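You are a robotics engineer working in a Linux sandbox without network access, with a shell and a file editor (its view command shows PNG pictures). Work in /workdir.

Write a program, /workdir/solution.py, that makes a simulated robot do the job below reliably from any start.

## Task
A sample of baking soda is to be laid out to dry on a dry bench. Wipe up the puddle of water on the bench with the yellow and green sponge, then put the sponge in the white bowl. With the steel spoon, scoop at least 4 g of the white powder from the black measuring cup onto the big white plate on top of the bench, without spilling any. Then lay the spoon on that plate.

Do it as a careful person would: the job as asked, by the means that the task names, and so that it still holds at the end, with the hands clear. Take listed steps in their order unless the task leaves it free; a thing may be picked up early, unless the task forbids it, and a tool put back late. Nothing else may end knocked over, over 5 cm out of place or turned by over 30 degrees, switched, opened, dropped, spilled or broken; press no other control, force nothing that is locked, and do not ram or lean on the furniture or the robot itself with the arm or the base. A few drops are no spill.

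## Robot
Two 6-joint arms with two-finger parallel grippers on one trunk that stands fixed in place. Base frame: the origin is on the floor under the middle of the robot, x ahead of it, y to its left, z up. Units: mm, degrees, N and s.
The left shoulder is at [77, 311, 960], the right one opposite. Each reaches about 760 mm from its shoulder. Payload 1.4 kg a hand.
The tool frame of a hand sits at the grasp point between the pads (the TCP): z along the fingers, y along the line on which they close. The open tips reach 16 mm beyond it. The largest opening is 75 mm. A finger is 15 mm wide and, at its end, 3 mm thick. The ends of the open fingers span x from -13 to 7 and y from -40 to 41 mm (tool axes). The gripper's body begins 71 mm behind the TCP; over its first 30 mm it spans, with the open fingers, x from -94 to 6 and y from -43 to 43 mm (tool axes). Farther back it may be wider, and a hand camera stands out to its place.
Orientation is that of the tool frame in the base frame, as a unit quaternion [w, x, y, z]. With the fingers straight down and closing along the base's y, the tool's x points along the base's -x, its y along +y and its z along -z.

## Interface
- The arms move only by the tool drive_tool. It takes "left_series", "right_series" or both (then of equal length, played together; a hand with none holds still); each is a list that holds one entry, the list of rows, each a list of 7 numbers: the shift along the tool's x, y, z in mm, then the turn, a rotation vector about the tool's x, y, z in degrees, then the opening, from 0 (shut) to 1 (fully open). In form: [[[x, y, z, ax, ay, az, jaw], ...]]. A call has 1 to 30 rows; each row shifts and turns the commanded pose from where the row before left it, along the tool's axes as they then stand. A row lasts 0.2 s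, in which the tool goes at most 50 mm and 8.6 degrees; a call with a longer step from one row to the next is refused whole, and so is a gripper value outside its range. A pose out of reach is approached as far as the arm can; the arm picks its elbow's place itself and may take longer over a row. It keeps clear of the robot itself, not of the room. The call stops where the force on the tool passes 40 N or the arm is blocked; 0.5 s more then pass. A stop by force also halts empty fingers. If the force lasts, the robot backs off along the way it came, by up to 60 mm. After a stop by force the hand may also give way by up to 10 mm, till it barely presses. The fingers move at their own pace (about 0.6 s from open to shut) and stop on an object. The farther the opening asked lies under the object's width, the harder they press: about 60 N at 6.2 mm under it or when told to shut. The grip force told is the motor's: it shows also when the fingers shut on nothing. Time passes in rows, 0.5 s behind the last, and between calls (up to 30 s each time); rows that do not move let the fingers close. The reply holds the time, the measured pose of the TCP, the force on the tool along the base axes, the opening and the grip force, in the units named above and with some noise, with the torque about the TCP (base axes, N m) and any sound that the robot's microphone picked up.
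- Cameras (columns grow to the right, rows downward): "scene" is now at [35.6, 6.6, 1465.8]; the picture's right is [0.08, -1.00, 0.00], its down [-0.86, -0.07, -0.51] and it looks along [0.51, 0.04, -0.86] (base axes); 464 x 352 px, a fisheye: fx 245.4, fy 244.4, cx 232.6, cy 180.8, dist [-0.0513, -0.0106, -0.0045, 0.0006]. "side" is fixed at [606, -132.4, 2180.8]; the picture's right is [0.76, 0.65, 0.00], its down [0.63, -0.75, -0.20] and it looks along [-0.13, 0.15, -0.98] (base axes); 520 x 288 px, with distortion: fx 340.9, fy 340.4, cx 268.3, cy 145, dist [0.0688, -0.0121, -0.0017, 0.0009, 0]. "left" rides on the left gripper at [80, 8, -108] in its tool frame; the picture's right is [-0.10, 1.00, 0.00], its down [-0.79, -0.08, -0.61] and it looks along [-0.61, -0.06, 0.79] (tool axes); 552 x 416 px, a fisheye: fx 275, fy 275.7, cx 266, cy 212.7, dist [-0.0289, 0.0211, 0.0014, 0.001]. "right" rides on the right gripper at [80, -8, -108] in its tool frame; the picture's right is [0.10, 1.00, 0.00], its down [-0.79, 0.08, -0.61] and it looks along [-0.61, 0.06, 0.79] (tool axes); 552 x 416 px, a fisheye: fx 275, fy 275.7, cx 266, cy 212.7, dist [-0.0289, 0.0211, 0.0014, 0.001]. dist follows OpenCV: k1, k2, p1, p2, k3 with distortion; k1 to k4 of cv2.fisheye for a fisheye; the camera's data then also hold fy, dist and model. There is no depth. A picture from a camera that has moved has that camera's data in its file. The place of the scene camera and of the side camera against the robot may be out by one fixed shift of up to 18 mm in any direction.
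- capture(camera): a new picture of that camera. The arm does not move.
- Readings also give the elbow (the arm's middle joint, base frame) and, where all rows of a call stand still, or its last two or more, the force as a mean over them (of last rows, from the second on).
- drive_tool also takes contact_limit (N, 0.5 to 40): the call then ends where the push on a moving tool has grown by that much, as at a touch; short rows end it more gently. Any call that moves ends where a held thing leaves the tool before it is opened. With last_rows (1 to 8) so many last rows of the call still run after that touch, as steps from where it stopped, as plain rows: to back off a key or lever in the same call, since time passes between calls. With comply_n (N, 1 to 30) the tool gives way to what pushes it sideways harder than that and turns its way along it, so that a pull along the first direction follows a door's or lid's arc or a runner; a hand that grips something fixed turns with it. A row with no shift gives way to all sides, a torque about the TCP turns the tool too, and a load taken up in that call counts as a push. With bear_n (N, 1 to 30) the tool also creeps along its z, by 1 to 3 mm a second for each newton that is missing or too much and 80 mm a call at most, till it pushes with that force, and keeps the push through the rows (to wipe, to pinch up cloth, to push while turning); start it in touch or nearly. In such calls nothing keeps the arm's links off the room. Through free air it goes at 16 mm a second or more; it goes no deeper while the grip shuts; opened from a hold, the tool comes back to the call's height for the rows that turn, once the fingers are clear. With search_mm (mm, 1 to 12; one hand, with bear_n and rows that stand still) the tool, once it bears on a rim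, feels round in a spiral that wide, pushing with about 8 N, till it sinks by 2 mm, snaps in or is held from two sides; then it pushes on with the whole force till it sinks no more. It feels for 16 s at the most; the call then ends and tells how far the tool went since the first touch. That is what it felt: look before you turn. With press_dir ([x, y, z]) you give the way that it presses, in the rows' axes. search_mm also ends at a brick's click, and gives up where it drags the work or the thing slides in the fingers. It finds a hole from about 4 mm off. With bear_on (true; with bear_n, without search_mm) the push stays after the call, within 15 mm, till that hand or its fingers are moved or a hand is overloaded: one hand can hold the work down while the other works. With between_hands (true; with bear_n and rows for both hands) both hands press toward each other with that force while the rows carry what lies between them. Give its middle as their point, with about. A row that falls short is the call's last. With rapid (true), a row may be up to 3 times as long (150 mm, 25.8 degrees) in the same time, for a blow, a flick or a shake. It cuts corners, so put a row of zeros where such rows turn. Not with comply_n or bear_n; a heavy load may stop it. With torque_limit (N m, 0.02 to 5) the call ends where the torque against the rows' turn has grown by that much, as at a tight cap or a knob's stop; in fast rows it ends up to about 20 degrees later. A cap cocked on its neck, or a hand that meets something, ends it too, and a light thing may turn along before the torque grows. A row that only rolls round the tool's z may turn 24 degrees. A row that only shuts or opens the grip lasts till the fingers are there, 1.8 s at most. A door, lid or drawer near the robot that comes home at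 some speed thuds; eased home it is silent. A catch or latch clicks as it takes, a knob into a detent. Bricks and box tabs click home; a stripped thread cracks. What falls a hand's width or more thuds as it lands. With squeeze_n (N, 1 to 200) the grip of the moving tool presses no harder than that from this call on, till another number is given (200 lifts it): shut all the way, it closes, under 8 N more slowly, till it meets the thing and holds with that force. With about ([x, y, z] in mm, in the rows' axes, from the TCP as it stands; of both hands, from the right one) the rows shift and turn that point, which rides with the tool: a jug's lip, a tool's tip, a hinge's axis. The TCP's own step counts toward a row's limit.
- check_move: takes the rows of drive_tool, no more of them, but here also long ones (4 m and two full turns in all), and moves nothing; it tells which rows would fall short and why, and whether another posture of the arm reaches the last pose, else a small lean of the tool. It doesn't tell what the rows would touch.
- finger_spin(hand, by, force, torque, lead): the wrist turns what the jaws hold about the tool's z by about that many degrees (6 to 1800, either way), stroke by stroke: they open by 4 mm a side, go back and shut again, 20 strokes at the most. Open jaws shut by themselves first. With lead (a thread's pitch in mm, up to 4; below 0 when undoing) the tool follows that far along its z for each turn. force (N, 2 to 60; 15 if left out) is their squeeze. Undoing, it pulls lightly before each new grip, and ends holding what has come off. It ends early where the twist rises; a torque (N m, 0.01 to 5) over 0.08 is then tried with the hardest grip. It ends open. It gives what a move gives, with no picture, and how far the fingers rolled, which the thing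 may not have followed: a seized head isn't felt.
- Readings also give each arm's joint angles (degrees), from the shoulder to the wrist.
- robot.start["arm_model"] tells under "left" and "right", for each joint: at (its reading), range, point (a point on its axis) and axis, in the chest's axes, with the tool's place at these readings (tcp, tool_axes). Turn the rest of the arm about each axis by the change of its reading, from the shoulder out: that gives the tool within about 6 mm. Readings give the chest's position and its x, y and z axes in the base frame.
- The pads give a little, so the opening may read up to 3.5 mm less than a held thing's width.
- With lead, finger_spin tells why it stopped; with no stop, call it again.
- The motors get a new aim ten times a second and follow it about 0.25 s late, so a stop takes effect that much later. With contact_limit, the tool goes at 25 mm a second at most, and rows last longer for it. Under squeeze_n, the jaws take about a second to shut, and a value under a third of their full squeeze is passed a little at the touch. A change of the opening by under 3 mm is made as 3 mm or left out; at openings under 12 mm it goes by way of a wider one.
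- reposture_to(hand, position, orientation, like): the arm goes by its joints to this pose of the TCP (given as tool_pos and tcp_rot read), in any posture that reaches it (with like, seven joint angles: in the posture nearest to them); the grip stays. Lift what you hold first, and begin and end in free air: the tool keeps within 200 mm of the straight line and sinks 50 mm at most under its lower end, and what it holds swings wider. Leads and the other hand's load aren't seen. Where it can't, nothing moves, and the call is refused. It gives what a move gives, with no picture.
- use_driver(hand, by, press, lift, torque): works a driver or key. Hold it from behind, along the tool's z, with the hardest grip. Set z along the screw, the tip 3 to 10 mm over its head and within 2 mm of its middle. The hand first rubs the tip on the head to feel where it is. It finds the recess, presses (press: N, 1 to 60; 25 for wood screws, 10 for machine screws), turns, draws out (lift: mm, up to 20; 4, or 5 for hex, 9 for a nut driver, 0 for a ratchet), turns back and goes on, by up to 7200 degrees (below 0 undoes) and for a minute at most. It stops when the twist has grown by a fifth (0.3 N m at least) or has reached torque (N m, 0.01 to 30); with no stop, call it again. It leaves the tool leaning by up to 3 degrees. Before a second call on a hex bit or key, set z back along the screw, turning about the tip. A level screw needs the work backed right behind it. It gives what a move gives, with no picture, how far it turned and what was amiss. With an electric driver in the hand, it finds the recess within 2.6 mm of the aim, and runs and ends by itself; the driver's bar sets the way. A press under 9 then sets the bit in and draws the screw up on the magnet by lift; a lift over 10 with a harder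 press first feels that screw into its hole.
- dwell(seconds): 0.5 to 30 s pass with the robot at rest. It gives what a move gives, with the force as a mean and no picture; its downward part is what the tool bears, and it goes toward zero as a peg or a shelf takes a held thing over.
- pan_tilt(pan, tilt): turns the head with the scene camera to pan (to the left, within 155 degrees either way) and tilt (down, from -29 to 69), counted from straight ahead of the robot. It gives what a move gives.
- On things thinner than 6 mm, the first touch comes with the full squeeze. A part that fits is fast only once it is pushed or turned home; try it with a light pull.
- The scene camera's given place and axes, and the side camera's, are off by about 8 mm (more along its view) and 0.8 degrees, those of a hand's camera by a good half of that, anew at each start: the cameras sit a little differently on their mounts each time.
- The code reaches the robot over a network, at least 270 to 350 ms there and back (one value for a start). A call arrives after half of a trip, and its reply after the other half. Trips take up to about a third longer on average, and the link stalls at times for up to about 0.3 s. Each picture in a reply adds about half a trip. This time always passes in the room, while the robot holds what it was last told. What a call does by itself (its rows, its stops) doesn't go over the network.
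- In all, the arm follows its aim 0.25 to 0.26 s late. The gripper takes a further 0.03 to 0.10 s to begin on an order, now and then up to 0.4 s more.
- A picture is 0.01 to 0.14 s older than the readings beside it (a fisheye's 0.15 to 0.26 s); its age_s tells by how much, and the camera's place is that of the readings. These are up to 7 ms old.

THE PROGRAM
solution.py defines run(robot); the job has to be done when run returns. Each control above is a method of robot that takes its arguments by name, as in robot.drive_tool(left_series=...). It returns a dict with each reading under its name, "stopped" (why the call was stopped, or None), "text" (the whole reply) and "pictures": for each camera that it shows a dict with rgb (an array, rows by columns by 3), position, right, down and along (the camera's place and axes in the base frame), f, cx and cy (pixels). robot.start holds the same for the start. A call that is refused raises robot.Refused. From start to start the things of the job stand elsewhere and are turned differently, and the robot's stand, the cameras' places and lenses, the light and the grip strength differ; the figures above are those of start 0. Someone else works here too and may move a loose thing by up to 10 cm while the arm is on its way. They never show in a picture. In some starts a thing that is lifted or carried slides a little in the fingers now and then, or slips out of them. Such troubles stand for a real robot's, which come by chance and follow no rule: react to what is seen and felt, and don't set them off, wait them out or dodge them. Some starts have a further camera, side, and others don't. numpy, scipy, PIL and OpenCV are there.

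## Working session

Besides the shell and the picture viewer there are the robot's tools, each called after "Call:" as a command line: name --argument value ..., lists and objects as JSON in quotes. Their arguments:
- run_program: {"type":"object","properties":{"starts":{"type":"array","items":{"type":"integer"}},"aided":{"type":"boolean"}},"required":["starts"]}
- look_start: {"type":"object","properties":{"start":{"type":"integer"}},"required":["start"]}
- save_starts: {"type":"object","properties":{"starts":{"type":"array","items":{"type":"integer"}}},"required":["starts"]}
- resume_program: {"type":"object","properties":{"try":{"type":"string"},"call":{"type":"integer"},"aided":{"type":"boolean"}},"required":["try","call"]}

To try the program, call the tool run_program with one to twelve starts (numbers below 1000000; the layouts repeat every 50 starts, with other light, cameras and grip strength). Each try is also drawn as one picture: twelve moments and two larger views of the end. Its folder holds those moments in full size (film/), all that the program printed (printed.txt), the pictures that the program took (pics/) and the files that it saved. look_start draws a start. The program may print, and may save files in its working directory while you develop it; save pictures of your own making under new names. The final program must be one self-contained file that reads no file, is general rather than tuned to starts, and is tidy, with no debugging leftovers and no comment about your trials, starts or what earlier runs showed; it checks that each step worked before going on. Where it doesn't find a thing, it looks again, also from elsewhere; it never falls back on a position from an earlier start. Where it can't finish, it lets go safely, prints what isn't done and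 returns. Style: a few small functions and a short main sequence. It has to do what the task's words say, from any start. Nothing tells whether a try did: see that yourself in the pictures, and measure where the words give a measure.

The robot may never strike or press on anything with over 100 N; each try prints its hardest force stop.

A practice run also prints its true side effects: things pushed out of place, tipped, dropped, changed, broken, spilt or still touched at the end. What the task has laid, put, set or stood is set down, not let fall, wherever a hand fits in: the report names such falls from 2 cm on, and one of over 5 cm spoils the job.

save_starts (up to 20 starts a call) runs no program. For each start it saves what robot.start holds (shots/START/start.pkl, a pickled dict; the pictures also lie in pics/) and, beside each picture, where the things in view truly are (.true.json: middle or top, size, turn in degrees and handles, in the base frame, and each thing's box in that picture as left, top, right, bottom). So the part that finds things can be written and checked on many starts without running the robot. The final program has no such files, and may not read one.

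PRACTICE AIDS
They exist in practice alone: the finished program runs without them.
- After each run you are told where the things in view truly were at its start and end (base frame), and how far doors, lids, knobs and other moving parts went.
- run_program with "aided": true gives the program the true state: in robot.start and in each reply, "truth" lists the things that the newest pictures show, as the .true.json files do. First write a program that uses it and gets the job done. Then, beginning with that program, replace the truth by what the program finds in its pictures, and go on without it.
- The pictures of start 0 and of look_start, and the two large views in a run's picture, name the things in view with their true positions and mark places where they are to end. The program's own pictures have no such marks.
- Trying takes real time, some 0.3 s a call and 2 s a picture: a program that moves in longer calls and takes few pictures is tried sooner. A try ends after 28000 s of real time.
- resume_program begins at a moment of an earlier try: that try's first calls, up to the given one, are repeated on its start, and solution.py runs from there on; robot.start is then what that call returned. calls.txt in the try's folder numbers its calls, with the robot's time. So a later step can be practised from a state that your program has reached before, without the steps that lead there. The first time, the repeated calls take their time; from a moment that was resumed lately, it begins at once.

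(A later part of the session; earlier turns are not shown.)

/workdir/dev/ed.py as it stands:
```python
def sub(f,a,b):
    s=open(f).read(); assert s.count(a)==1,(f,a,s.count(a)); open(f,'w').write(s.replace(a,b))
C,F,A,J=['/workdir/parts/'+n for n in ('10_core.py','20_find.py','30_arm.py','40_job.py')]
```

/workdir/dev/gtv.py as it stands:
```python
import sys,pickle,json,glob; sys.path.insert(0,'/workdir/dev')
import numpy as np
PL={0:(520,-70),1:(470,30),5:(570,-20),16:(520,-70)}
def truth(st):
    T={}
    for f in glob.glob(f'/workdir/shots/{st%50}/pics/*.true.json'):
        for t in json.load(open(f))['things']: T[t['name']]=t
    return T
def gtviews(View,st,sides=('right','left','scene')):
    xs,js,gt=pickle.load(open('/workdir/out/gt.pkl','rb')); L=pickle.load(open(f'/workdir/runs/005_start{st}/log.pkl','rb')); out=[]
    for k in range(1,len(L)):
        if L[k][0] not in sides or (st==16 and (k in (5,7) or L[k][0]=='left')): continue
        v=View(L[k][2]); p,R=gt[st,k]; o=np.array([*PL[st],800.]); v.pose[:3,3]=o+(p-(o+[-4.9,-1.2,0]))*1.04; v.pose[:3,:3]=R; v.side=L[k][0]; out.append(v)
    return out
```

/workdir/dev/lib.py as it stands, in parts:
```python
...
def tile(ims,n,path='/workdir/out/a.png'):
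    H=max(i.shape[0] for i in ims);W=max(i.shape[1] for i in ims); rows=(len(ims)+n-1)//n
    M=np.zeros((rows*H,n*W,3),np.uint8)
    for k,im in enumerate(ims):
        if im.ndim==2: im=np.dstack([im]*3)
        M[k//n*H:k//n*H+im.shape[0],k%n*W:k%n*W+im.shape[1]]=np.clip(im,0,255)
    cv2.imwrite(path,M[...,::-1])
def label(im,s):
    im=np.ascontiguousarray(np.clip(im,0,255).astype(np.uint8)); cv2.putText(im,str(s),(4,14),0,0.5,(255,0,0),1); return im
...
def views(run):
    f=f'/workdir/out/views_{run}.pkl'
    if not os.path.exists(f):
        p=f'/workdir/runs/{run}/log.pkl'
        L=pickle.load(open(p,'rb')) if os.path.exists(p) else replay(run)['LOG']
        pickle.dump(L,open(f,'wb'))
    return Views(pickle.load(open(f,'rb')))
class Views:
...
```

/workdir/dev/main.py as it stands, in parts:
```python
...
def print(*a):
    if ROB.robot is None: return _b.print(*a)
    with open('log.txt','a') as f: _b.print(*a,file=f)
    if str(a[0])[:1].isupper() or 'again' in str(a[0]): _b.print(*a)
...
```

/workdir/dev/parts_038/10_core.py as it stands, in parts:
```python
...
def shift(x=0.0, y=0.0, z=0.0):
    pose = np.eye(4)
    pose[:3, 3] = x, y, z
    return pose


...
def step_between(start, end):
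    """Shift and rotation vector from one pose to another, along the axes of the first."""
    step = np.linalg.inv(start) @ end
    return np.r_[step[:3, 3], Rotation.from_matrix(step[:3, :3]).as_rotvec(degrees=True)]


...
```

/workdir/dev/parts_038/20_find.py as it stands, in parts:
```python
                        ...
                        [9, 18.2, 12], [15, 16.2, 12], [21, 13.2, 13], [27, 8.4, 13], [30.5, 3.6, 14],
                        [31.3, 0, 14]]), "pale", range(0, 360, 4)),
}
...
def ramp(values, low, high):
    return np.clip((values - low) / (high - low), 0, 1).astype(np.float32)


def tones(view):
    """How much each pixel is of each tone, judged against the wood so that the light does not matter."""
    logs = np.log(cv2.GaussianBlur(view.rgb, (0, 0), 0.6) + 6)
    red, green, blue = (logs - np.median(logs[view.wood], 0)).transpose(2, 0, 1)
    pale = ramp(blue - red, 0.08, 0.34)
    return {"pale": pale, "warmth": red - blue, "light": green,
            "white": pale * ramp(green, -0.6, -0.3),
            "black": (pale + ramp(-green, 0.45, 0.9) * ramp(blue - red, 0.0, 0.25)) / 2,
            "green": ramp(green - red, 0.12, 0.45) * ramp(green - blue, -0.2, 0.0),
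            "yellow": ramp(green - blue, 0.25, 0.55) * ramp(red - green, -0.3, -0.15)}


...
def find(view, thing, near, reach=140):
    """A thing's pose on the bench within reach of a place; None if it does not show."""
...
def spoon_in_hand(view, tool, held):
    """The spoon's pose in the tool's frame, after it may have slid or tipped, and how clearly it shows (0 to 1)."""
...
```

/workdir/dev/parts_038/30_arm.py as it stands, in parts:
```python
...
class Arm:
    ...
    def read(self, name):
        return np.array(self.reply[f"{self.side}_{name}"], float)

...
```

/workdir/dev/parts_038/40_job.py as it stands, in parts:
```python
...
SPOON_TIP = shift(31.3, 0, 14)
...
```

```bash
cd /workdir; cat > dev/burn.py <<'E'
exec(open('/workdir/dev/lib.py').read())
import re
_fit=fit_outline; _search=search; _L={}
def fit_outline(*a,**k):
    r=_fit(*a,**k); _L['fit']=r; return r
def search(*a,**k):
    r=_search(*a,**k); _L['search']=r; return r
def burnt(run,level):
    V=views(run); rng=np.random.default_rng(0)
    if not level: return V
    L=[dict(l) for l in V.L]
    for side in ('left','right'):
        S=[l for l in L if l['side']==side]
        g=min(np.arange(1,3,.04),key=lambda g:abs(np.median([np.minimum(l['rgb'][60:-60:4,80:-80:4]*g,255).mean() for l in S])-level))
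        if g>1.02:
            for l in S: l['rgb']=np.clip(np.minimum(cv2.GaussianBlur(l['rgb'].astype(np.float32),(0,0),.5)*g,255)+rng.normal(0,2.5,l['rgb'].shape)*(l['rgb']>3),0,255).astype(np.uint8)
    return Views(L)
RUNS=[os.path.basename(r) for a in '038_start151 038_start156 038_start157 038_start158 038_start161 038_start167 038_start171 035_start45 035_start12 035_start49 033_start141 036_start42 038_start169'.split() for r in glob.glob('/workdir/runs/'+a)]
if __name__=='__main__':
    S={}; bad=[]
    for run in RUNS:
        V=burnt(run,int(sys.argv[2])); log=open(f'/workdir/runs/{run}/log.txt').read()
        for t,k,x,y,sc,sh,ok in re.findall(r'find (\w+) view (\d+) \[\s*(\S+)\s+(\S+).*\] (\S+) (\S+) (\w+)',log):
            if t not in sys.argv[1] or ok!='OK': continue
            r=find(V[int(k)],t,shift(float(x),float(y),800)); n=_L['search'][0],_L['fit'][1]
            d=None if r is None else round(np.hypot(r[0,3]-float(x),r[1,3]-float(y)),1)
            S.setdefault(t,[]).append((*n,99 if d is None else d))
            if r is None or d>4: bad.append(f'{run[9:]}:{t[:3]}{k}:{n[0]:.2f}/{n[1]:.2f}/{d}')
        if 'hand' in sys.argv[1]:
            for k,sh,dl in re.findall(r'inhand view (\d+) (\S+) \[(.*)\]',log):
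                if float(sh)<.83: continue
                v=V[int(k)]; h,s=spoon_in_hand(v,v.tool,v.held); e=step_between(v.held@SPOON_TIP,h@SPOON_TIP)-np.array(dl.split(),float)
                S.setdefault('hand',[]).append((abs(e[3]),s,np.linalg.norm(e[:3])))
                if s<.83 or np.linalg.norm(e[:3])>5: bad.append(f'{run[9:]}:hand{k}:{s:.2f}/{np.linalg.norm(e[:3]):.0f}/r{e[3]:.0f}')
    np.set_printoptions(precision=2); print(*bad)
    for t in S: print(t,len(S[t]),*np.percentile(S[t],[0,10,50,90],axis=0).T)
E
(python3 dev/burn.py spoon,hand,cup 199 > out/s1.txt & python3 dev/burn.py plate,bowl,sponge 199 > out/s2.txt; wait); cat out/s1.txt out/s2.txt; cat > dev/t36.py <<'E'
exec(open('/workdir/dev/burn.py').read().split("if __name__")[0])
ims=[]
for a in sys.argv[2:]:
    run,k=a.split(':'); V=burnt([r for r in RUNS if r.endswith('start'+run)][0],199); v=V[int(k)]
    ims+= [label(cv2.resize(v.rgb,None,fx=.6,fy=.6,interpolation=cv2.INTER_AREA),a),cv2.resize(255*v.tones[sys.argv[1]],None,fx=.6,fy=.6,interpolation=cv2.INTER_AREA)]
tile(ims,4)
E
python3 dev/t36.py pale 169:4 156:13 156:14 156:15 158:13 158:14
```

```text
151:hand16:0.74/2/r-0 156:hand15:0.54/6/r-1 157:hand15:0.52/48/r0 158:spo13:0.40/0.28/None 158:spo14:0.35/0.26/None 158:hand15:0.64/150/r1 161:spo14:0.30/0.31/None 161:hand15:0.48/9/r-0 167:hand15:0.75/4/r-0 171:spo14:0.37/0.25/None 171:hand16:0.57/72/r5 45:hand15:0.59/13/r-2 12:spo14:0.34/0.43/None 12:hand16:0.73/11/r-1 49:spo13:0.40/0.28/None 49:hand15:0.49/24/r1 141:spo14:0.42/0.30/None 141:hand16:0.51/12/r-1 42:spo13:0.30/0.42/None 42:spo16:0.27/0.23/None 42:spo17:0.35/0.43/None 42:spo23:0.34/0.34/None 42:hand18:0.78/3/r1 42:hand25:0.59/11/r-1
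cup 27 [0.46 0.5  0.57 0.7 ] [0.9  0.94 0.99 1.  ] [0.  0.  0.1 0.2]
spoon 30 [0.27 0.33 0.49 0.66] [0.23 0.27 0.84 0.97] [ 0.   0.1  0.3 99. ]
hand 14 [0.14 0.21 0.87 1.51] [0.48 0.49 0.59 0.77] [ 1.29  2.3  10.67 64.93]
158:bow9:0.46/0.62/177.4 161:bow9:0.15/0.00/None 161:pla18:0.17/0.54/None 167:pla17:0.07/0.00/None 167:pla18:0.17/0.00/None 167:pla19:0.23/0.00/None 45:pla19:0.21/0.60/None 12:bow3:0.29/0.20/None 49:pla17:0.17/0.36/None 49:pla18:0.20/0.50/None 49:pla19:0.19/0.00/None 42:pla11:0.29/0.51/None 42:pla21:0.25/0.50/None 42:pla28:0.19/0.47/None
plate 63 [0.07 0.2  0.42 0.72] [0.   0.5  0.85 1.  ] [ 0.   0.3  0.9 99. ]
bowl 28 [0.15 0.28 0.44 0.57] [0.   0.6  0.77 0.92] [ 0.    0.24  0.7  31.17]
sponge 26 [0.76 0.83 0.88 0.93] [0.81 0.87 1.   1.  ] [0.  0.  0.1 0.1]
```

View /workdir/out/a.png

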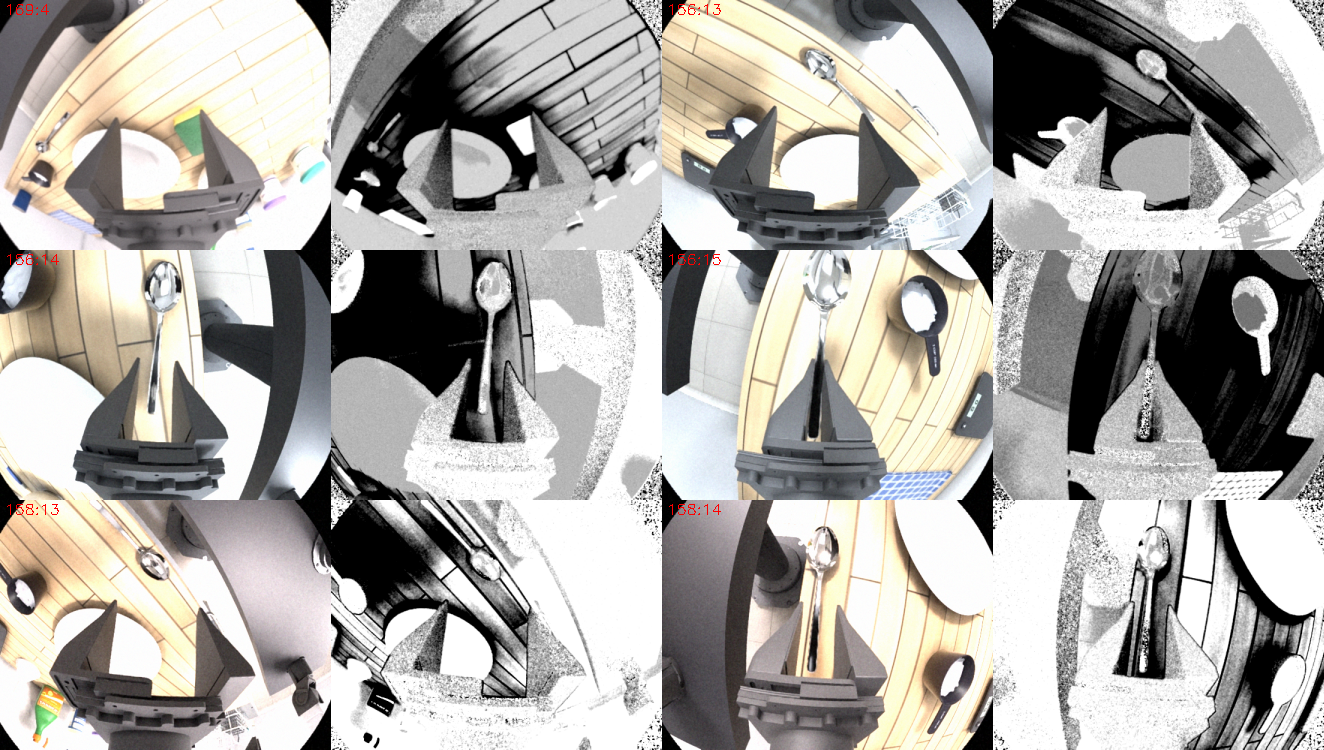

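```bash
cd /workdir; cat > dev/e.py <<'E'
exec(open('/workdir/dev/ed.py').read())
sub(F,'''    logs = np.log(cv2.GaussianBlur(view.rgb, (0, 0), 0.6) + 6)
    red, green, blue = (logs - np.median(logs[view.wood], 0)).transpose(2, 0, 1)
    pale = ramp(blue - red, 0.08, 0.34)
    return {"pale": pale, "warmth": red - blue, "light": green,
''','''    rgb = cv2.GaussianBlur(view.rgb, (0, 0), 0.6)
    logs, burnt = np.log(rgb + 6), ramp(rgb[..., 0], 244, 251)
    red, green, blue = (logs - np.median(logs[view.wood & (burnt < 1)], 0)).transpose(2, 0, 1)
    blank = np.maximum(ramp(blue - green, 0.06, 0.18) * (rgb[..., 1] < 250), ramp(rgb[..., 2], 235, 251))
    pale = ramp(blue - red, 0.08, 0.34) * (1 - burnt) + blank * burnt
    glare = burnt * ramp(cv2.blur(burnt, (101, 101)), 0.2, 0.4)
    return {"steel": cv2.morphologyEx(pale * (1 - glare), cv2.MORPH_CLOSE, np.ones((1, 1))), "warmth": red - blue, "light": green, "burnt": burnt,
''')
sub(F,'[31.3, 0, 14]]), "pale",','[31.3, 0, 14]]), "steel",')
E
python3 dev/e.py; (python3 dev/burn.py spoon,hand,cup 199 > out/s1.txt & python3 dev/burn.py plate,bowl,sponge 199 > out/s2.txt; wait); cat out/s1.txt out/s2.txt;  python3 dev/t36.py steel 157:15 156:13 161:14 156:15 158:13 158:14
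```

```text
157:hand15:0.81/1/r-1 158:hand15:0.72/5/r-15 161:hand15:0.81/5/r-0 171:hand16:0.69/4/r-0 45:hand15:0.79/2/r-0 49:hand15:0.73/1/r0 141:hand16:0.82/3/r-1 42:spo16:0.26/0.23/None 42:spo23:0.36/0.33/None 42:hand25:0.73/2/r2
cup 27 [0.43 0.53 0.61 0.71] [0.94 0.96 0.99 1.  ] [0.  0.  0.1 0.3]
spoon 30 [0.26 0.36 0.59 0.7 ] [0.23 0.66 0.87 0.96] [0.1  0.1  0.2  1.13]
hand 14 [0.04 0.24 0.93 4.03] [0.69 0.72 0.81 0.92] [0.53 0.82 1.95 4.43]
156:bow9:0.50/0.00/None 158:bow9:0.60/0.66/177.3 161:bow3:0.44/0.52/None 161:bow9:0.58/0.30/None 12:bow3:0.42/0.70/5.6 49:pla17:0.35/0.45/None 49:pla19:0.27/0.00/None 169:bow23:0.53/0.72/11.3
plate 63 [0.27 0.48 0.82 0.92] [0.   0.67 0.96 1.  ] [0.   0.3  0.7  1.88]
bowl 28 [0.42 0.46 0.58 0.75] [0.   0.58 0.81 0.98] [ 0.3   0.4   0.65 99.  ]
sponge 26 [0.77 0.82 0.88 0.91] [0.81 0.87 1.   1.  ] [0.   0.   0.1  0.15]
```

View /workdir/out/a.png

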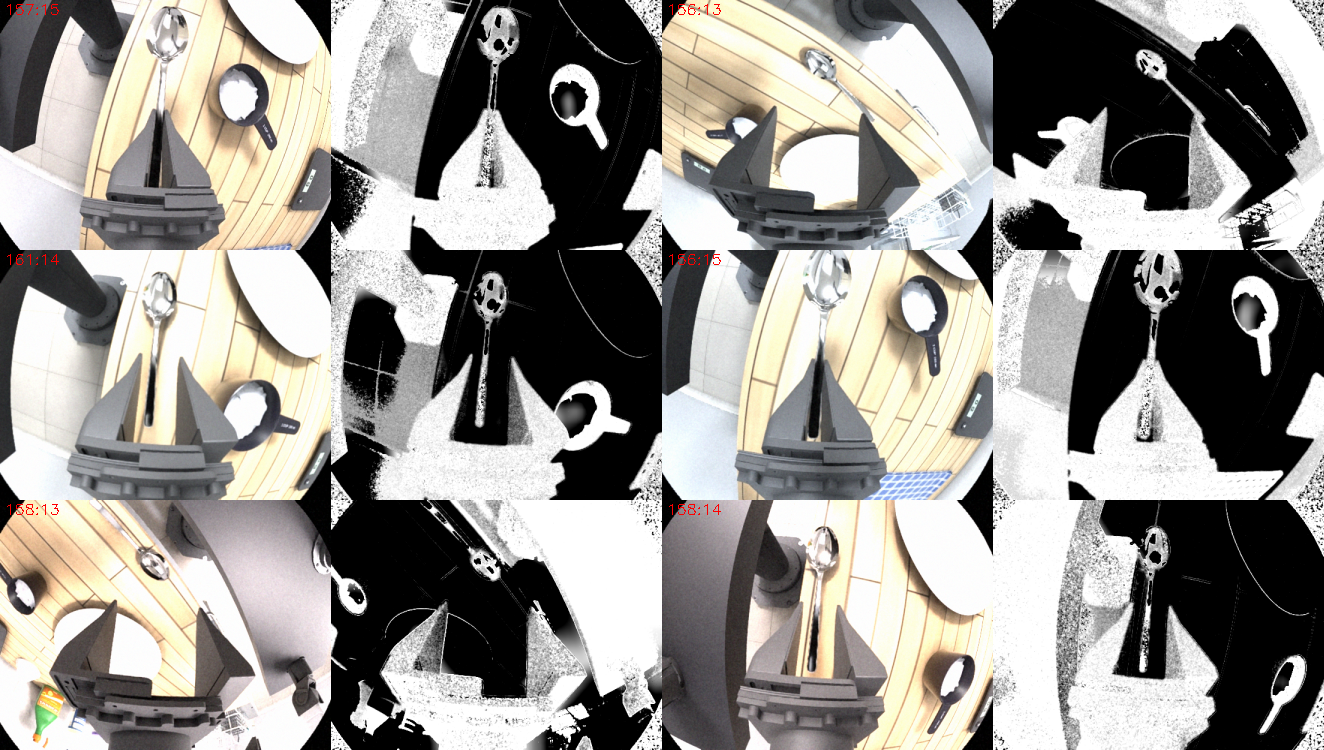

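```bash
cd /workdir; cp parts/20_find.py /tmp/f0.py; for v in "101 0.2 0.4 1" "101 0.15 0.3 5" ; do set -- $v; cp /tmp/f0.py parts/20_find.py; sed -i "s/glare = burnt \* ramp(cv2.blur(burnt, (101, 101)), 0.2, 0.4)/glare = burnt * ramp(cv2.blur(burnt * blank, ($1, $1)), $2, $3)/; s/np.ones((1, 1))/np.ones(($4, $4))/" parts/20_find.py; echo "== $v"; (python3 dev/burn.py spoon,hand 199 > out/s1.txt & python3 dev/burn.py spoon,hand 0 > out/s2.txt; wait); cat out/s1.txt out/s2.txt; done
```

```text
== 101 0.2 0.4 1
156:hand15:0.78/3/r2 157:hand15:0.70/16/r1 158:hand15:0.75/1/r-0 161:hand15:0.79/3/r-4 171:hand16:0.72/5/r-6 45:hand15:0.78/1/r-0 49:hand15:0.69/10/r-15 141:hand16:0.79/2/r0 42:spo16:0.37/0.34/None 42:spo23:0.42/0.32/None 42:hand18:0.89/5/r-0 42:hand25:0.83/1/r-0
spoon 30 [0.35 0.41 0.65 0.73] [0.32 0.7  0.91 0.97] [0.   0.1  0.2  3.25]
hand 14 [0.07 0.11 0.51 5.31] [0.69 0.71 0.79 0.9 ] [0.6  0.61 1.93 8.62]

spoon 30 [0.42 0.56 0.68 0.74] [0.81 0.84 0.94 0.99] [0.  0.  0.  0.2]
hand 14 [0.   0.   0.03 0.05] [0.89 0.93 0.98 1.  ] [0.02 0.03 0.05 0.08]
== 101 0.15 0.3 5
157:hand15:0.68/23/r-23 158:hand15:0.73/4/r0 171:hand16:0.70/2/r-5 45:hand15:0.79/2/r-1 12:hand16:0.84/6/r-1 49:hand15:0.79/4/r-11 141:hand16:0.83/7/r-1 42:spo16:0.34/0.25/None 42:spo23:0.35/0.23/None
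spoon 30 [0.34 0.43 0.68 0.77] [0.23 0.69 0.91 0.97] [0.   0.1  0.2  1.95]
hand 14 [0.08 0.32 0.89 9.41] [0.68 0.71 0.84 0.9 ] [0.29 0.69 2.94 6.44]
12:hand16:0.98/7/r-0
spoon 30 [0.3  0.58 0.7  0.75] [0.62 0.83 0.94 0.99] [0.  0.  0.1 0.4]
hand 14 [0.   0.02 0.06 0.28] [0.88 0.91 0.98 1.  ] [0.05 0.05 0.14 0.63]
```

```bash
cd /workdir && ls . dev parts && wc -l parts/* && cat parts/10_core.py parts/20_find.py
```

```text
.:
__pycache__
dev
out
parts
pics
runs
shots
solution.py
start0

dev:
base.py
blk.py
build.sh
burn.py
cal.py
cam.py
carve.py
clear.py
cupv.py
dbg.py
dry.py
e.py
e1.py
e2.py
e3.py
e4.py
e5.py
ed.py
edit35.py
errs.py
force.py
gtv.py
heaps.py
inh.py
jt.py
jumps.py
kin.py
lag.py
lib.py
loc.py
lsheet.py
main.py
mont.py
moved.py
parts_027
parts_032
parts_034
parts_038
path.py
plan0.py
reg.py
res.py
seam.py
sheet.py
short.sh
sim.py
simmove.py
slide.py
study.py
study2.py
study3.py
study4.py
study5.py
study6.py
summ.py
t1.py
t10.py
t11.py
t12.py
t13.py
t14.py
t15.py
t16.py
t17.py
t18.py
t19.py
t2.py
t20.py
t21.py
t22.py
t3.py
t30.py
t31.py
t32.py
t33.py
t34.py
t35.py
t36.py
t4.py
t5.py
t6.py
t7.py
t8.py
t9.py
tfind.py
vs.py
x1.py
x2.py
x3.py

parts:
10_core.py
20_find.py
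30_arm.py
40_job.py
  214 parts/10_core.py
  201 parts/20_find.py
  224 parts/30_arm.py
  395 parts/40_job.py
 1034 total
"""Wipe the puddle, put the sponge in the bowl, spoon powder onto the plate, lay the spoon there.

Lengths are in mm and angles in degrees, in the base frame. A pose is a 4 x 4 matrix.
"""
from contextlib import suppress
from itertools import product

import cv2
import numpy as np
from scipy import ndimage
from scipy.optimize import least_squares
from scipy.spatial.transform import Rotation

# Sizes of the furniture and of the things of the job.
BENCH, PLANK = 800.0, 42.86
PLATE_FLOOR, PLATE_RIM, PLATE_RADIUS = BENCH + 6, BENCH + 24, 135.5
BOWL_RIM, BOWL_RADIUS = BENCH + 67, 75.0
CUP_RIM, CUP_RADIUS = BENCH + 54.5, 41.0
GRAMS_PER_MM2 = 0.009  # of a heap's footprint: powder of 1.2 g/ml, on average 7.5 mm deep
OPEN_TIPS = np.array([[3.0, -39.0, 16.0], [3.0, 39.0, 16.0]])


class Trouble(Exception):
    """A step did not work and cannot be put right."""


class Hitch(Trouble):
    """A move went wrong in a way that a new try may put right."""


class Cramped(Hitch):
    """A tool lies where the fingers cannot get round it."""


# ---------------------------------------------------------------- geometry

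def shift(x=0.0, y=0.0, z=0.0):
    pose = np.eye(4)
    pose[:3, 3] = x, y, z
    return pose


def turn(x=0.0, y=0.0, z=0.0):
    pose = np.eye(4)
    pose[:3, :3] = cv2.Rodrigues(np.radians([x, y, z]))[0]
    return pose


def frame(position, axes):
    left, _, right = np.linalg.svd(np.transpose(axes))
    pose = shift(*position)
    pose[:3, :3] = left @ right
    return pose


def apply(pose, points):
    return np.asarray(points, float) @ pose[:3, :3].T + pose[:3, 3]


def step_between(start, end):
    """Shift and rotation vector from one pose to another, along the axes of the first."""
    step = np.linalg.inv(start) @ end
    return np.r_[step[:3, 3], Rotation.from_matrix(step[:3, :3]).as_rotvec(degrees=True)]


def heading_of(vector):
    return np.degrees(np.arctan2(vector[1], vector[0]))


def unit(heading):
    return np.array([np.cos(np.radians(heading)), np.sin(np.radians(heading))])


def distance(pose, other):
    return np.linalg.norm(pose[:2, 3] - other[:2, 3])


def block(*spans):
    """Points that fill a box."""
    return np.array(list(product(*(np.linspace(low, high, int((high - low) / 15) + 2) for low, high in spans))))


def hand(x, y, z, heading, tilt=0.0):
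    """A tool pose: fingers down, the camera's side toward heading, and the fingers tilted that way."""
    return shift(x, y, z) @ turn(z=heading) @ turn(x=180) @ turn(y=tilt)


# ---------------------------------------------------------------- pictures

class View:
    """A fisheye picture and the pose of its camera."""

    def __init__(self, picture):
        self.rgb = np.asarray(picture["rgb"], np.float32)
        self.pose = frame(picture["position"], [picture[k] for k in ("right", "down", "along")])
        self.focus = np.array([picture["f"], picture["fy"]])
        self.centre = np.array([picture["cx"], picture["cy"]])
        self.angles = np.linspace(0, 1.4, 1000)
        self.radii = self.angles * np.polyval([*picture["dist"][::-1], 1], self.angles ** 2)
        self.wood = wood_mask(self.rgb)
        self.tones = tones(self)
        self.clear = (ndimage.maximum_filter(self.rgb.max(2), 3) > 9).astype(np.float32)
        self.clear = cv2.erode(self.clear, np.ones((5, 5)), borderValue=0)

    def hide_fingers(self, tool, gap):
        """Leaves out of account what the hand itself covers."""
        tips = self.pixels(apply(tool, OPEN_TIPS * [1, (gap + 3) / 78, 1]))
        for tip, side in zip(tips[np.argsort(tips[:, 0])], (-1, 1)):
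            cover = tip + np.array([[-7, -5], [7, -5], [125, 125], [-16, 125]]) * [side, 1]
            cv2.fillPoly(self.clear, [cover.astype(np.int32)], 0)
        self.clear[int(tips[:, 1].min()) + 115:] = 0

    def hide(self, points):
        cv2.fillConvexPoly(self.clear, cv2.convexHull(self.pixels(points).astype(np.int32)), 0)

    def pixels(self, points):
        local = apply(np.linalg.inv(self.pose), points)
        side = np.linalg.norm(local[..., :2], axis=-1, keepdims=True) + 1e-9
        radius = np.interp(np.arctan2(side, local[..., 2:]), self.angles, self.radii)
        return local[..., :2] / side * radius * self.focus + self.centre

    def rays(self, pixels):
        """Directions through pixels, along the camera's axes."""
        flat = (np.asarray(pixels, float) - self.centre) / self.focus
        radius = np.linalg.norm(flat, axis=-1, keepdims=True) + 1e-9
        angle = np.interp(radius, self.radii, self.angles)
        return np.concatenate([flat / radius * np.sin(angle), np.cos(angle)], -1)

    def sample(self, points, image=None):
        """The picture at a two-dimensional array of points; zero outside it."""
        at = self.pixels(points).astype(np.float32)
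        return cv2.remap(self.rgb if image is None else image, at, None, cv2.INTER_LINEAR)


def hit_level(pose, rays, height):
    """Where the rays of a camera meet a level plane."""
    rays = rays @ pose[:3, :3].T
    return pose[:3, 3] + rays * ((height - pose[2, 3]) / rays[..., 2:])


def wood_mask(rgb):
    """The bench top: under any colour cast it is the warmest broad surface that is neither green nor yellow."""
    red, green, blue = np.log(cv2.GaussianBlur(rgb, (0, 0), 1) + 4).transpose(2, 0, 1)
    warmth = np.where((abs(2 * green - red - blue - 0.06) < 0.2) & (red > np.log(45)), red - blue, -1)
    return abs(warmth - np.percentile(warmth, 97) + 0.04) < 0.17


def seam_marks(view):
    """Rays through the dark lines in the bench top, and the normals of those lines' planes."""
    grey = np.log(view.rgb.mean(2) + 8)
    gx, gy, xx, xy, yy = (ndimage.gaussian_filter(grey, 1.1, order=order)
                          for order in ((0, 1), (1, 0), (0, 2), (1, 1), (2, 0)))
    strength = (xx + yy) / 2 + np.hypot((xx - yy) / 2, xy)
    angle = np.arctan2(2 * xy, xx - yy) / 2
    across = np.stack([np.cos(angle), np.sin(angle)], -1)
    offset = -(gx * across[..., 0] + gy * across[..., 1]) / np.maximum(strength, 1e-6)
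    row, col = np.nonzero((strength > 0.02) & (abs(offset) < 0.55))
    across = across[row, col]
    at = np.c_[col, row] + across * offset[row, col, None]
    rays = view.rays(at)
    keep = rays @ view.pose[2, :3] < -0.4
    for side in (-4, 4):
        keep &= ndimage.map_coordinates(view.wood, (at + side * across).T[::-1], order=0)
    normals = np.cross(rays, view.rays(at + across[:, ::-1] * [-1, 1]))[keep]
    return rays[keep], normals / np.linalg.norm(normals, axis=1, keepdims=True)


def pose_from_seams(view):
    """The camera's true turn, height and place across the planks; None if too few seams show."""
    rays, normals = seam_marks(view)
    if len(rays) < 400:
        return None
    pose = view.pose.copy()
    for width in (0.2, 0.12, 0.08, 0.06, 0.05):
        now = normals @ pose[:3, :3].T
        lengthwise = abs(now[:, 0]) > abs(now[:, 1])
        lines = np.eye(3)[lengthwise.astype(int)]
        miss, slope = (now * lines).sum(1), np.cross(now, lines)
        weighted = slope.T / (1 + (miss / width) ** 2) ** 2
        change = np.linalg.solve(weighted @ slope + 0.3 * np.eye(3), -weighted @ miss)
        pose[:3, :3] = turn(*np.degrees(change))[:3, :3] @ pose[:3, :3]
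    rays = rays[lengthwise & (abs(miss) < 0.12)]

    def varied(change):
        return shift(*pose[:3, 3]) @ shift(change[0], 0, change[1]) @ turn(*change[2:]) @ shift(*-pose[:3, 3]) @ pose

    def phases(change):
        return np.exp(2j * np.pi * hit_level(varied(change), rays, BENCH)[:, 0] / PLANK)

    best = max(([0, rise, 0, pitch, 0] for rise in range(-27, 28, 3) for pitch in range(-2, 3)),
               key=lambda change: abs(phases(change).sum()))
    best[0] = -np.angle(phases(best).sum()) * PLANK / (2 * np.pi)
    blur = (rays @ pose[2, :3]) ** -2 * (pose[2, 3] - BENCH) / view.focus[0]
    for width in (2.0, 0.6):
        fit = least_squares(lambda change: np.angle(phases(change)) * PLANK / (2 * np.pi) / blur,
                            best, loss="cauchy", f_scale=width, max_nfev=15)
        best = fit.x
    return varied(best) if len(rays) > 300 and np.mean(abs(fit.fun) < 1) > 0.7 and abs(best[1]) < 35 else None


def fingertip_rays(views, tool):
    """Rays to the two open fingertips, which stay dark in every picture; None if they blend in."""
    grey = cv2.GaussianBlur(np.max([view.rgb.mean(2) for view in views], 0), (0, 0), 0.7)
    expected, tips = views[-1].pixels(apply(tool, OPEN_TIPS)), []
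    for col, row in expected.astype(int):
        patch = cv2.resize(grey[row - 28:row + 36, col - 28:col + 28], None, fx=4, fy=4)
        dark, bright = np.percentile(patch, [3, 70])
        labels = ndimage.label(patch < dark + 0.4 * (bright - dark))[0]
        rows, cols = np.nonzero(labels == np.bincount(labels[-1], minlength=2)[1:].argmax() + 1)
        if bright < 1.5 * dark or len(rows) == 0 or rows.min() < 8:
            return None
        tips.append(np.array([cols[rows < rows.min() + 6].mean(), rows.min()]) / 4 + [col - 28.4, row - 28.4])
    longer, askew = abs(np.diff(tips - expected, axis=0)[0])
    return views[-1].rays(tips) if longer < 25 and askew < 6 else None


# ---------------------------------------------------------------- finding things

def ring(radius, height):
    return np.array([[*radius * unit(angle), height] for angle in range(0, 360, 5)])


def mirrored(half):
    """A closed outline with evenly spaced points, from its left half."""
    whole = np.vstack([half[::-1], np.array(half) * [1, -1, 1], half[-1:]])
    way = np.r_[0, np.cumsum(np.linalg.norm(np.diff(whole, axis=0), axis=1))]
    return np.transpose([np.interp(np.arange(0, way[-1] - 1, 3.0), way, column) for column in whole.T])


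# Each thing: its outline over its foot, the tone that sets it off, and the headings to try.
THINGS = {
    "plate": (ring(PLATE_RADIUS, PLATE_RIM - BENCH), "white", [0]),
    "bowl": (ring(BOWL_RADIUS, BOWL_RIM - BENCH), "white", [0]),
    "cup": (mirrored([*ring(CUP_RADIUS, CUP_RIM - BENCH)[36:2:-1], [90, 9.5, 53], [96, 6, 53], [97, 0, 53]]),
            "black", range(0, 360, 10)),
    "sponge": (mirrored([[-46, 0, 31], [-46, 26, 31], [-41, 31, 31], [41, 31, 31], [46, 26, 31], [46, 0, 31]]),
               "green", range(0, 180, 10)),
    "spoon": (mirrored([[-157.5, 0, 1.5], [-156, 3.7, 1.5], [-152, 5.8, 1.5], [-123, 5.8, 3], [-99, 5, 7],
                        [-75, 3.6, 11], [-51, 2.5, 15], [-40, 2.6, 16], [-32, 3.5, 14], [-27, 7.5, 13],
                        [-21, 13, 12], [-15, 16.7, 11], [-9, 18.7, 11], [-3, 19.5, 11], [3, 19.3, 11],
                        [9, 18.2, 12], [15, 16.2, 12], [21, 13.2, 13], [27, 8.4, 13], [30.5, 3.6, 14],
                        [31.3, 0, 14]]), "steel", range(0, 360, 4)),
}
# Outlines lower down that have the same tone, and so widen a thing that is seen from the side.
WALLS = {"bowl": [ring(71, 50), ring(63, 32), ring(50, 16), ring(36, 0)]}


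def ramp(values, low, high):
    return np.clip((values - low) / (high - low), 0, 1).astype(np.float32)


def tones(view):
    """How much each pixel is of each tone, judged against the wood so that the light does not matter."""
    rgb = cv2.GaussianBlur(view.rgb, (0, 0), 0.6)
    logs, burnt = np.log(rgb + 6), ramp(rgb[..., 0], 244, 251)
    red, green, blue = (logs - np.median(logs[view.wood & (burnt < 1)], 0)).transpose(2, 0, 1)
    blank = np.maximum(ramp(blue - green, 0.06, 0.18) * (rgb[..., 1] < 250), ramp(rgb[..., 2], 235, 251))
    pale = ramp(blue - red, 0.08, 0.34) * (1 - burnt) + blank * burnt
    glare = burnt * ramp(cv2.blur(burnt * blank, (101, 101)), 0.15, 0.3)
    return {"steel": cv2.morphologyEx(pale * (1 - glare), cv2.MORPH_CLOSE, np.ones((5, 5))), "warmth": red - blue, "light": green, "burnt": burnt,
            "white": pale * ramp(green, -0.6, -0.3),
            "black": (pale + ramp(-green, 0.45, 0.9) * ramp(blue - red, 0.0, 0.25)) / 2,
            "green": ramp(green - red, 0.12, 0.45) * ramp(green - blue, -0.2, 0.0),
            "yellow": ramp(green - blue, 0.25, 0.55) * ramp(red - green, -0.3, -0.15)}


def grid(centre, half, height, pitch):
    """Points of a level square, to be sampled as a picture whose columns run along x."""
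    steps = np.arange(-half, half + pitch / 2, pitch)
    return np.stack(np.broadcast_arrays(centre[0] + steps, centre[1] + steps[:, None], float(height)), -1)


def search(view, thing, near, reach):
    """The pose on the bench at which a thing's outline best sets its tone off, and how well (0 to 1).

    Of two places that fit alike, it takes the one closer to near."""
    outline, tone, headings = THINGS[thing]
    pitch = 2.0 if reach < 200 else 3.0
    size = int((np.linalg.norm(outline[:, :2], axis=1).max() + 12) / pitch)
    points = grid(near, reach + size * pitch, BENCH + outline[:, 2].mean(), pitch)
    seen = view.sample(points, view.clear)
    plan = body = view.sample(points, view.tones[tone]) * seen
    if thing == "spoon":
        body = cv2.morphologyEx(plan, cv2.MORPH_TOPHAT, np.ones((int(46 / pitch) | 1,) * 2))
    centres = points[size:-size, size:-size, :2]
    remoteness = np.linalg.norm(centres - near, axis=-1) / 2500

    def mean_under(image, band, least):
        total, shown = (cv2.matchTemplate(each, band.astype(np.float32), cv2.TM_CCORR) for each in (image, seen))
        return total / np.maximum(shown, least * band.sum())

    found = []
    for heading in headings:
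        shape = np.zeros((2 * size + 1,) * 2, np.uint8)
        corners = (apply(turn(z=heading), outline)[:, :2] / pitch + size) * 16
        cv2.fillPoly(shape, [corners.round().astype(np.int32)], 1, shift=4)
        inside = (shape > 0) & (ndimage.distance_transform_edt(shape) * pitch < 20)
        outside = (shape == 0) & (ndimage.distance_transform_edt(1 - shape) * pitch < 12)
        ahead = apply(turn(z=-heading), grid((0, 0), size * pitch, 0, pitch))[..., 0] > -30
        parts = ((ahead, 1), (~ahead, 1.5)) if thing == "spoon" else ((True, 1),)
        score = np.min([weight * (mean_under(body, inside & part, 0.45) - mean_under(plan, outside & part, 0.01))
                        for part, weight in parts], 0)
        at = np.unravel_index((score - remoteness).argmax(), score.shape)
        found.append((score[at] - remoteness[at], score[at], shift(*centres[at], BENCH) @ turn(z=heading)))
    return max(found, key=lambda each: each[0])[1:]


def fit_outline(view, thing, placed, spread):
    """Varies placed(values), within about spread, till the thing's outline lies on edges of its tone.

    Gives the pose and the share of the outline in view that then lies on an edge."""
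    rim, tone, _ = THINGS[thing]
    levels = np.array([rim, *WALLS.get(thing, [])])
    values, share = np.zeros(len(spread)), 0.0
    for width in (12, 7, 4, 2.5):
        at = view.pixels(apply(placed(values), levels))
        along = np.roll(at[0], -1, 0) - np.roll(at[0], 1, 0)
        outward = along[:, ::-1] * [1, -1] / (np.linalg.norm(along, axis=1, keepdims=True) + 1e-9)
        outward *= np.sign(((at[0] - at[0].mean(0)) * outward).sum())
        outermost = (at * outward).sum(-1).argmax(0), np.arange(len(rim))
        at, outline = at[outermost], levels[outermost]
        zoom = max(1, at.std(0).sum() / 110)
        steps = np.arange(-width - 1.5, width + 1.6, 0.25) * zoom
        probes = (at[:, None] + outward[:, None] * steps[:, None]).astype(np.float32)
        seen = cv2.remap(view.clear, probes, None, cv2.INTER_LINEAR).min(1) > 0.9
        profile = ndimage.gaussian_filter1d(cv2.remap(view.tones[tone], probes, None, cv2.INTER_LINEAR), 2, axis=1)
        fall = profile[:, :-12] - profile[:, 12:]
        found = seen & (fall.max(1) > 0.3)
        if found.sum() < 12:
            return placed(values), 0.0
        peak = ramp(fall / np.maximum(fall.max(1, keepdims=True), 0.01), 0.8, 1)[found]
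        edges = at[found] + outward[found] * (peak @ steps[6:-6] / peak.sum(1))[:, None]

        def misses(values):
            gaps = (view.pixels(apply(placed(values), outline[found])) - edges) * outward[found]
            return np.r_[gaps.sum(1) / zoom, values / spread]

        fit = least_squares(misses, values, loss="cauchy", f_scale=width / 4, max_nfev=20)
        values, share = fit.x, (abs(fit.fun[:found.sum()]) < 2).sum() / max(seen.sum(), 0.4 * len(rim))
    return placed(values), share


def find(view, thing, near, reach=140):
    """A thing's pose on the bench within reach of a place; None if it does not show."""
    score, rough = search(view, thing, near[:2, 3], reach)

    def placed(values):
        size = 1 + 0.04 * np.tanh(values[3])
        return rough @ shift(*values[:2]) @ turn(z=values[2]) @ np.diag([size, size, 1, 1])

    pose, share = fit_outline(view, thing, placed, [20, 20, 20, 0.3])
    return frame(pose[:3, 3], pose[:3, :3].T) if score > 0.25 and share > 0.55 else None


def spoon_in_hand(view, tool, held):
    """The spoon's pose in the tool's frame, after it may have slid or tipped, and how clearly it shows (0 to 1)."""
    def placed(start):
        return lambda v: tool @ shift(*v[:3]) @ turn(*v[3:]) @ start

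    fits = [fit_outline(view, "spoon", placed(turn(y=-pitch) @ held @ shift(slide)), [8, 1.5, 3, 1.5, 8, 1.5])
            for pitch, slide in product((0, 12, -12, 24), (0, 12, -12))]
    pose, share = max(fits, key=lambda fit: round(fit[1] * 20))
    return np.linalg.inv(tool) @ pose, share


def powder_grams(view, plate):
    """Reckons the powder on the plate from its footprint: it is lumpy where the plate's well is smooth."""
    points = grid(plate[:2, 3], 75, PLATE_FLOOR + 4, 0.5)
    well = (np.linalg.norm(points[..., :2] - plate[:2, 3], axis=-1) < 64) & (view.sample(points, view.clear) > 0.9)
    light = view.sample(points, view.tones["light"])
    slope = ndimage.gaussian_gradient_magnitude(light - ndimage.median_filter(light, 31), 1.5)
    edges = well & (slope > max(0.005, 4 * np.median(slope[well])))
    lumps = ndimage.binary_fill_holes(ndimage.binary_closing(edges, iterations=9))
    burnt_out = np.median(view.sample(points)[well]) > 248  # then only the heap's shaded half shows
    return ndimage.binary_erosion(lumps, iterations=4).sum() / 4 * GRAMS_PER_MM2 * (2 if burnt_out else 1)


def sponge_in_bowl(view, bowl):
    points = grid(bowl[:2, 3], 48, BOWL_RIM - 10, 2.0)
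    return (view.sample(points, view.tones["green"] + view.tones["yellow"]) > 0.4).mean() > 0.15


def spoon_on_plate(view, plate):
    """Whether a straight dark streak, longer than any heap or shadow, lies on the plate."""
    points = grid(plate[:2, 3], PLATE_RADIUS, PLATE_RIM - 6, 1.5)
    inside = (np.linalg.norm(points[..., :2] - plate[:2, 3], axis=-1) < 130) & (view.sample(points, view.clear) > 0.9)
    dark = 1.0 * (inside & (ndimage.black_tophat(view.sample(points, view.tones["light"]), 21) > 0.25))
    return any(ndimage.uniform_filter1d(ndimage.rotate(dark, angle, order=0), 80, mode="constant").max() > 0.78
               for angle in range(0, 180, 3))


def wetness(view, near, reach):
    """Points of the bench and how much duller each is than the same plank to both sides; NaN where hidden."""
    points = grid(near[:2, 3], reach, BENCH, 2.0)
    warmth, light = (view.sample(points, view.tones[tone]) for tone in ("warmth", "light"))
    bare = (view.sample(points, view.clear) > 0.9) & (abs(warmth) < 0.24) & (light > -0.7)
    bare = ndimage.binary_erosion(ndimage.binary_closing(bare), iterations=4)
    total, weight = (ndimage.gaussian_filter(image * bare, 1.5) for image in (warmth + 0.1 * light, 1.0))
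    smooth = total / np.maximum(weight, 0.01)
    dry = ndimage.grey_closing(np.where(bare, smooth, -1), (65, 1))
    return points, np.where(bare, dry - smooth, np.nan)


def find_puddle(view, near, reach):
    """The points of the bench that the puddle covers: a broad wet patch with dry wood round it; else None."""
    points, wet = wetness(view, near, reach)
    radii = np.linalg.norm(grid((0, 0), 70, 0, 2.0), axis=-1)
    core, around = (cv2.filter2D(np.nan_to_num(wet, nan=hidden).clip(0, 0.12), -1, band / band.sum())
                    for band, hidden in ((radii < 24, 0.0), (abs(radii - 60) < 10, 0.1)))
    middle = np.unravel_index((core - around).argmax(), core.shape)
    if (core - around)[middle] < 0.02:
        return None
    patches = ndimage.label(ndimage.binary_opening(wet > 0.45 * core[middle], iterations=2))[0]
    inner = patches[np.linalg.norm(points - points[middle], axis=-1) < 24]
    return points[np.isin(patches, inner[inner > 0]) & (np.linalg.norm(points - points[middle], axis=-1) < 90)]
```

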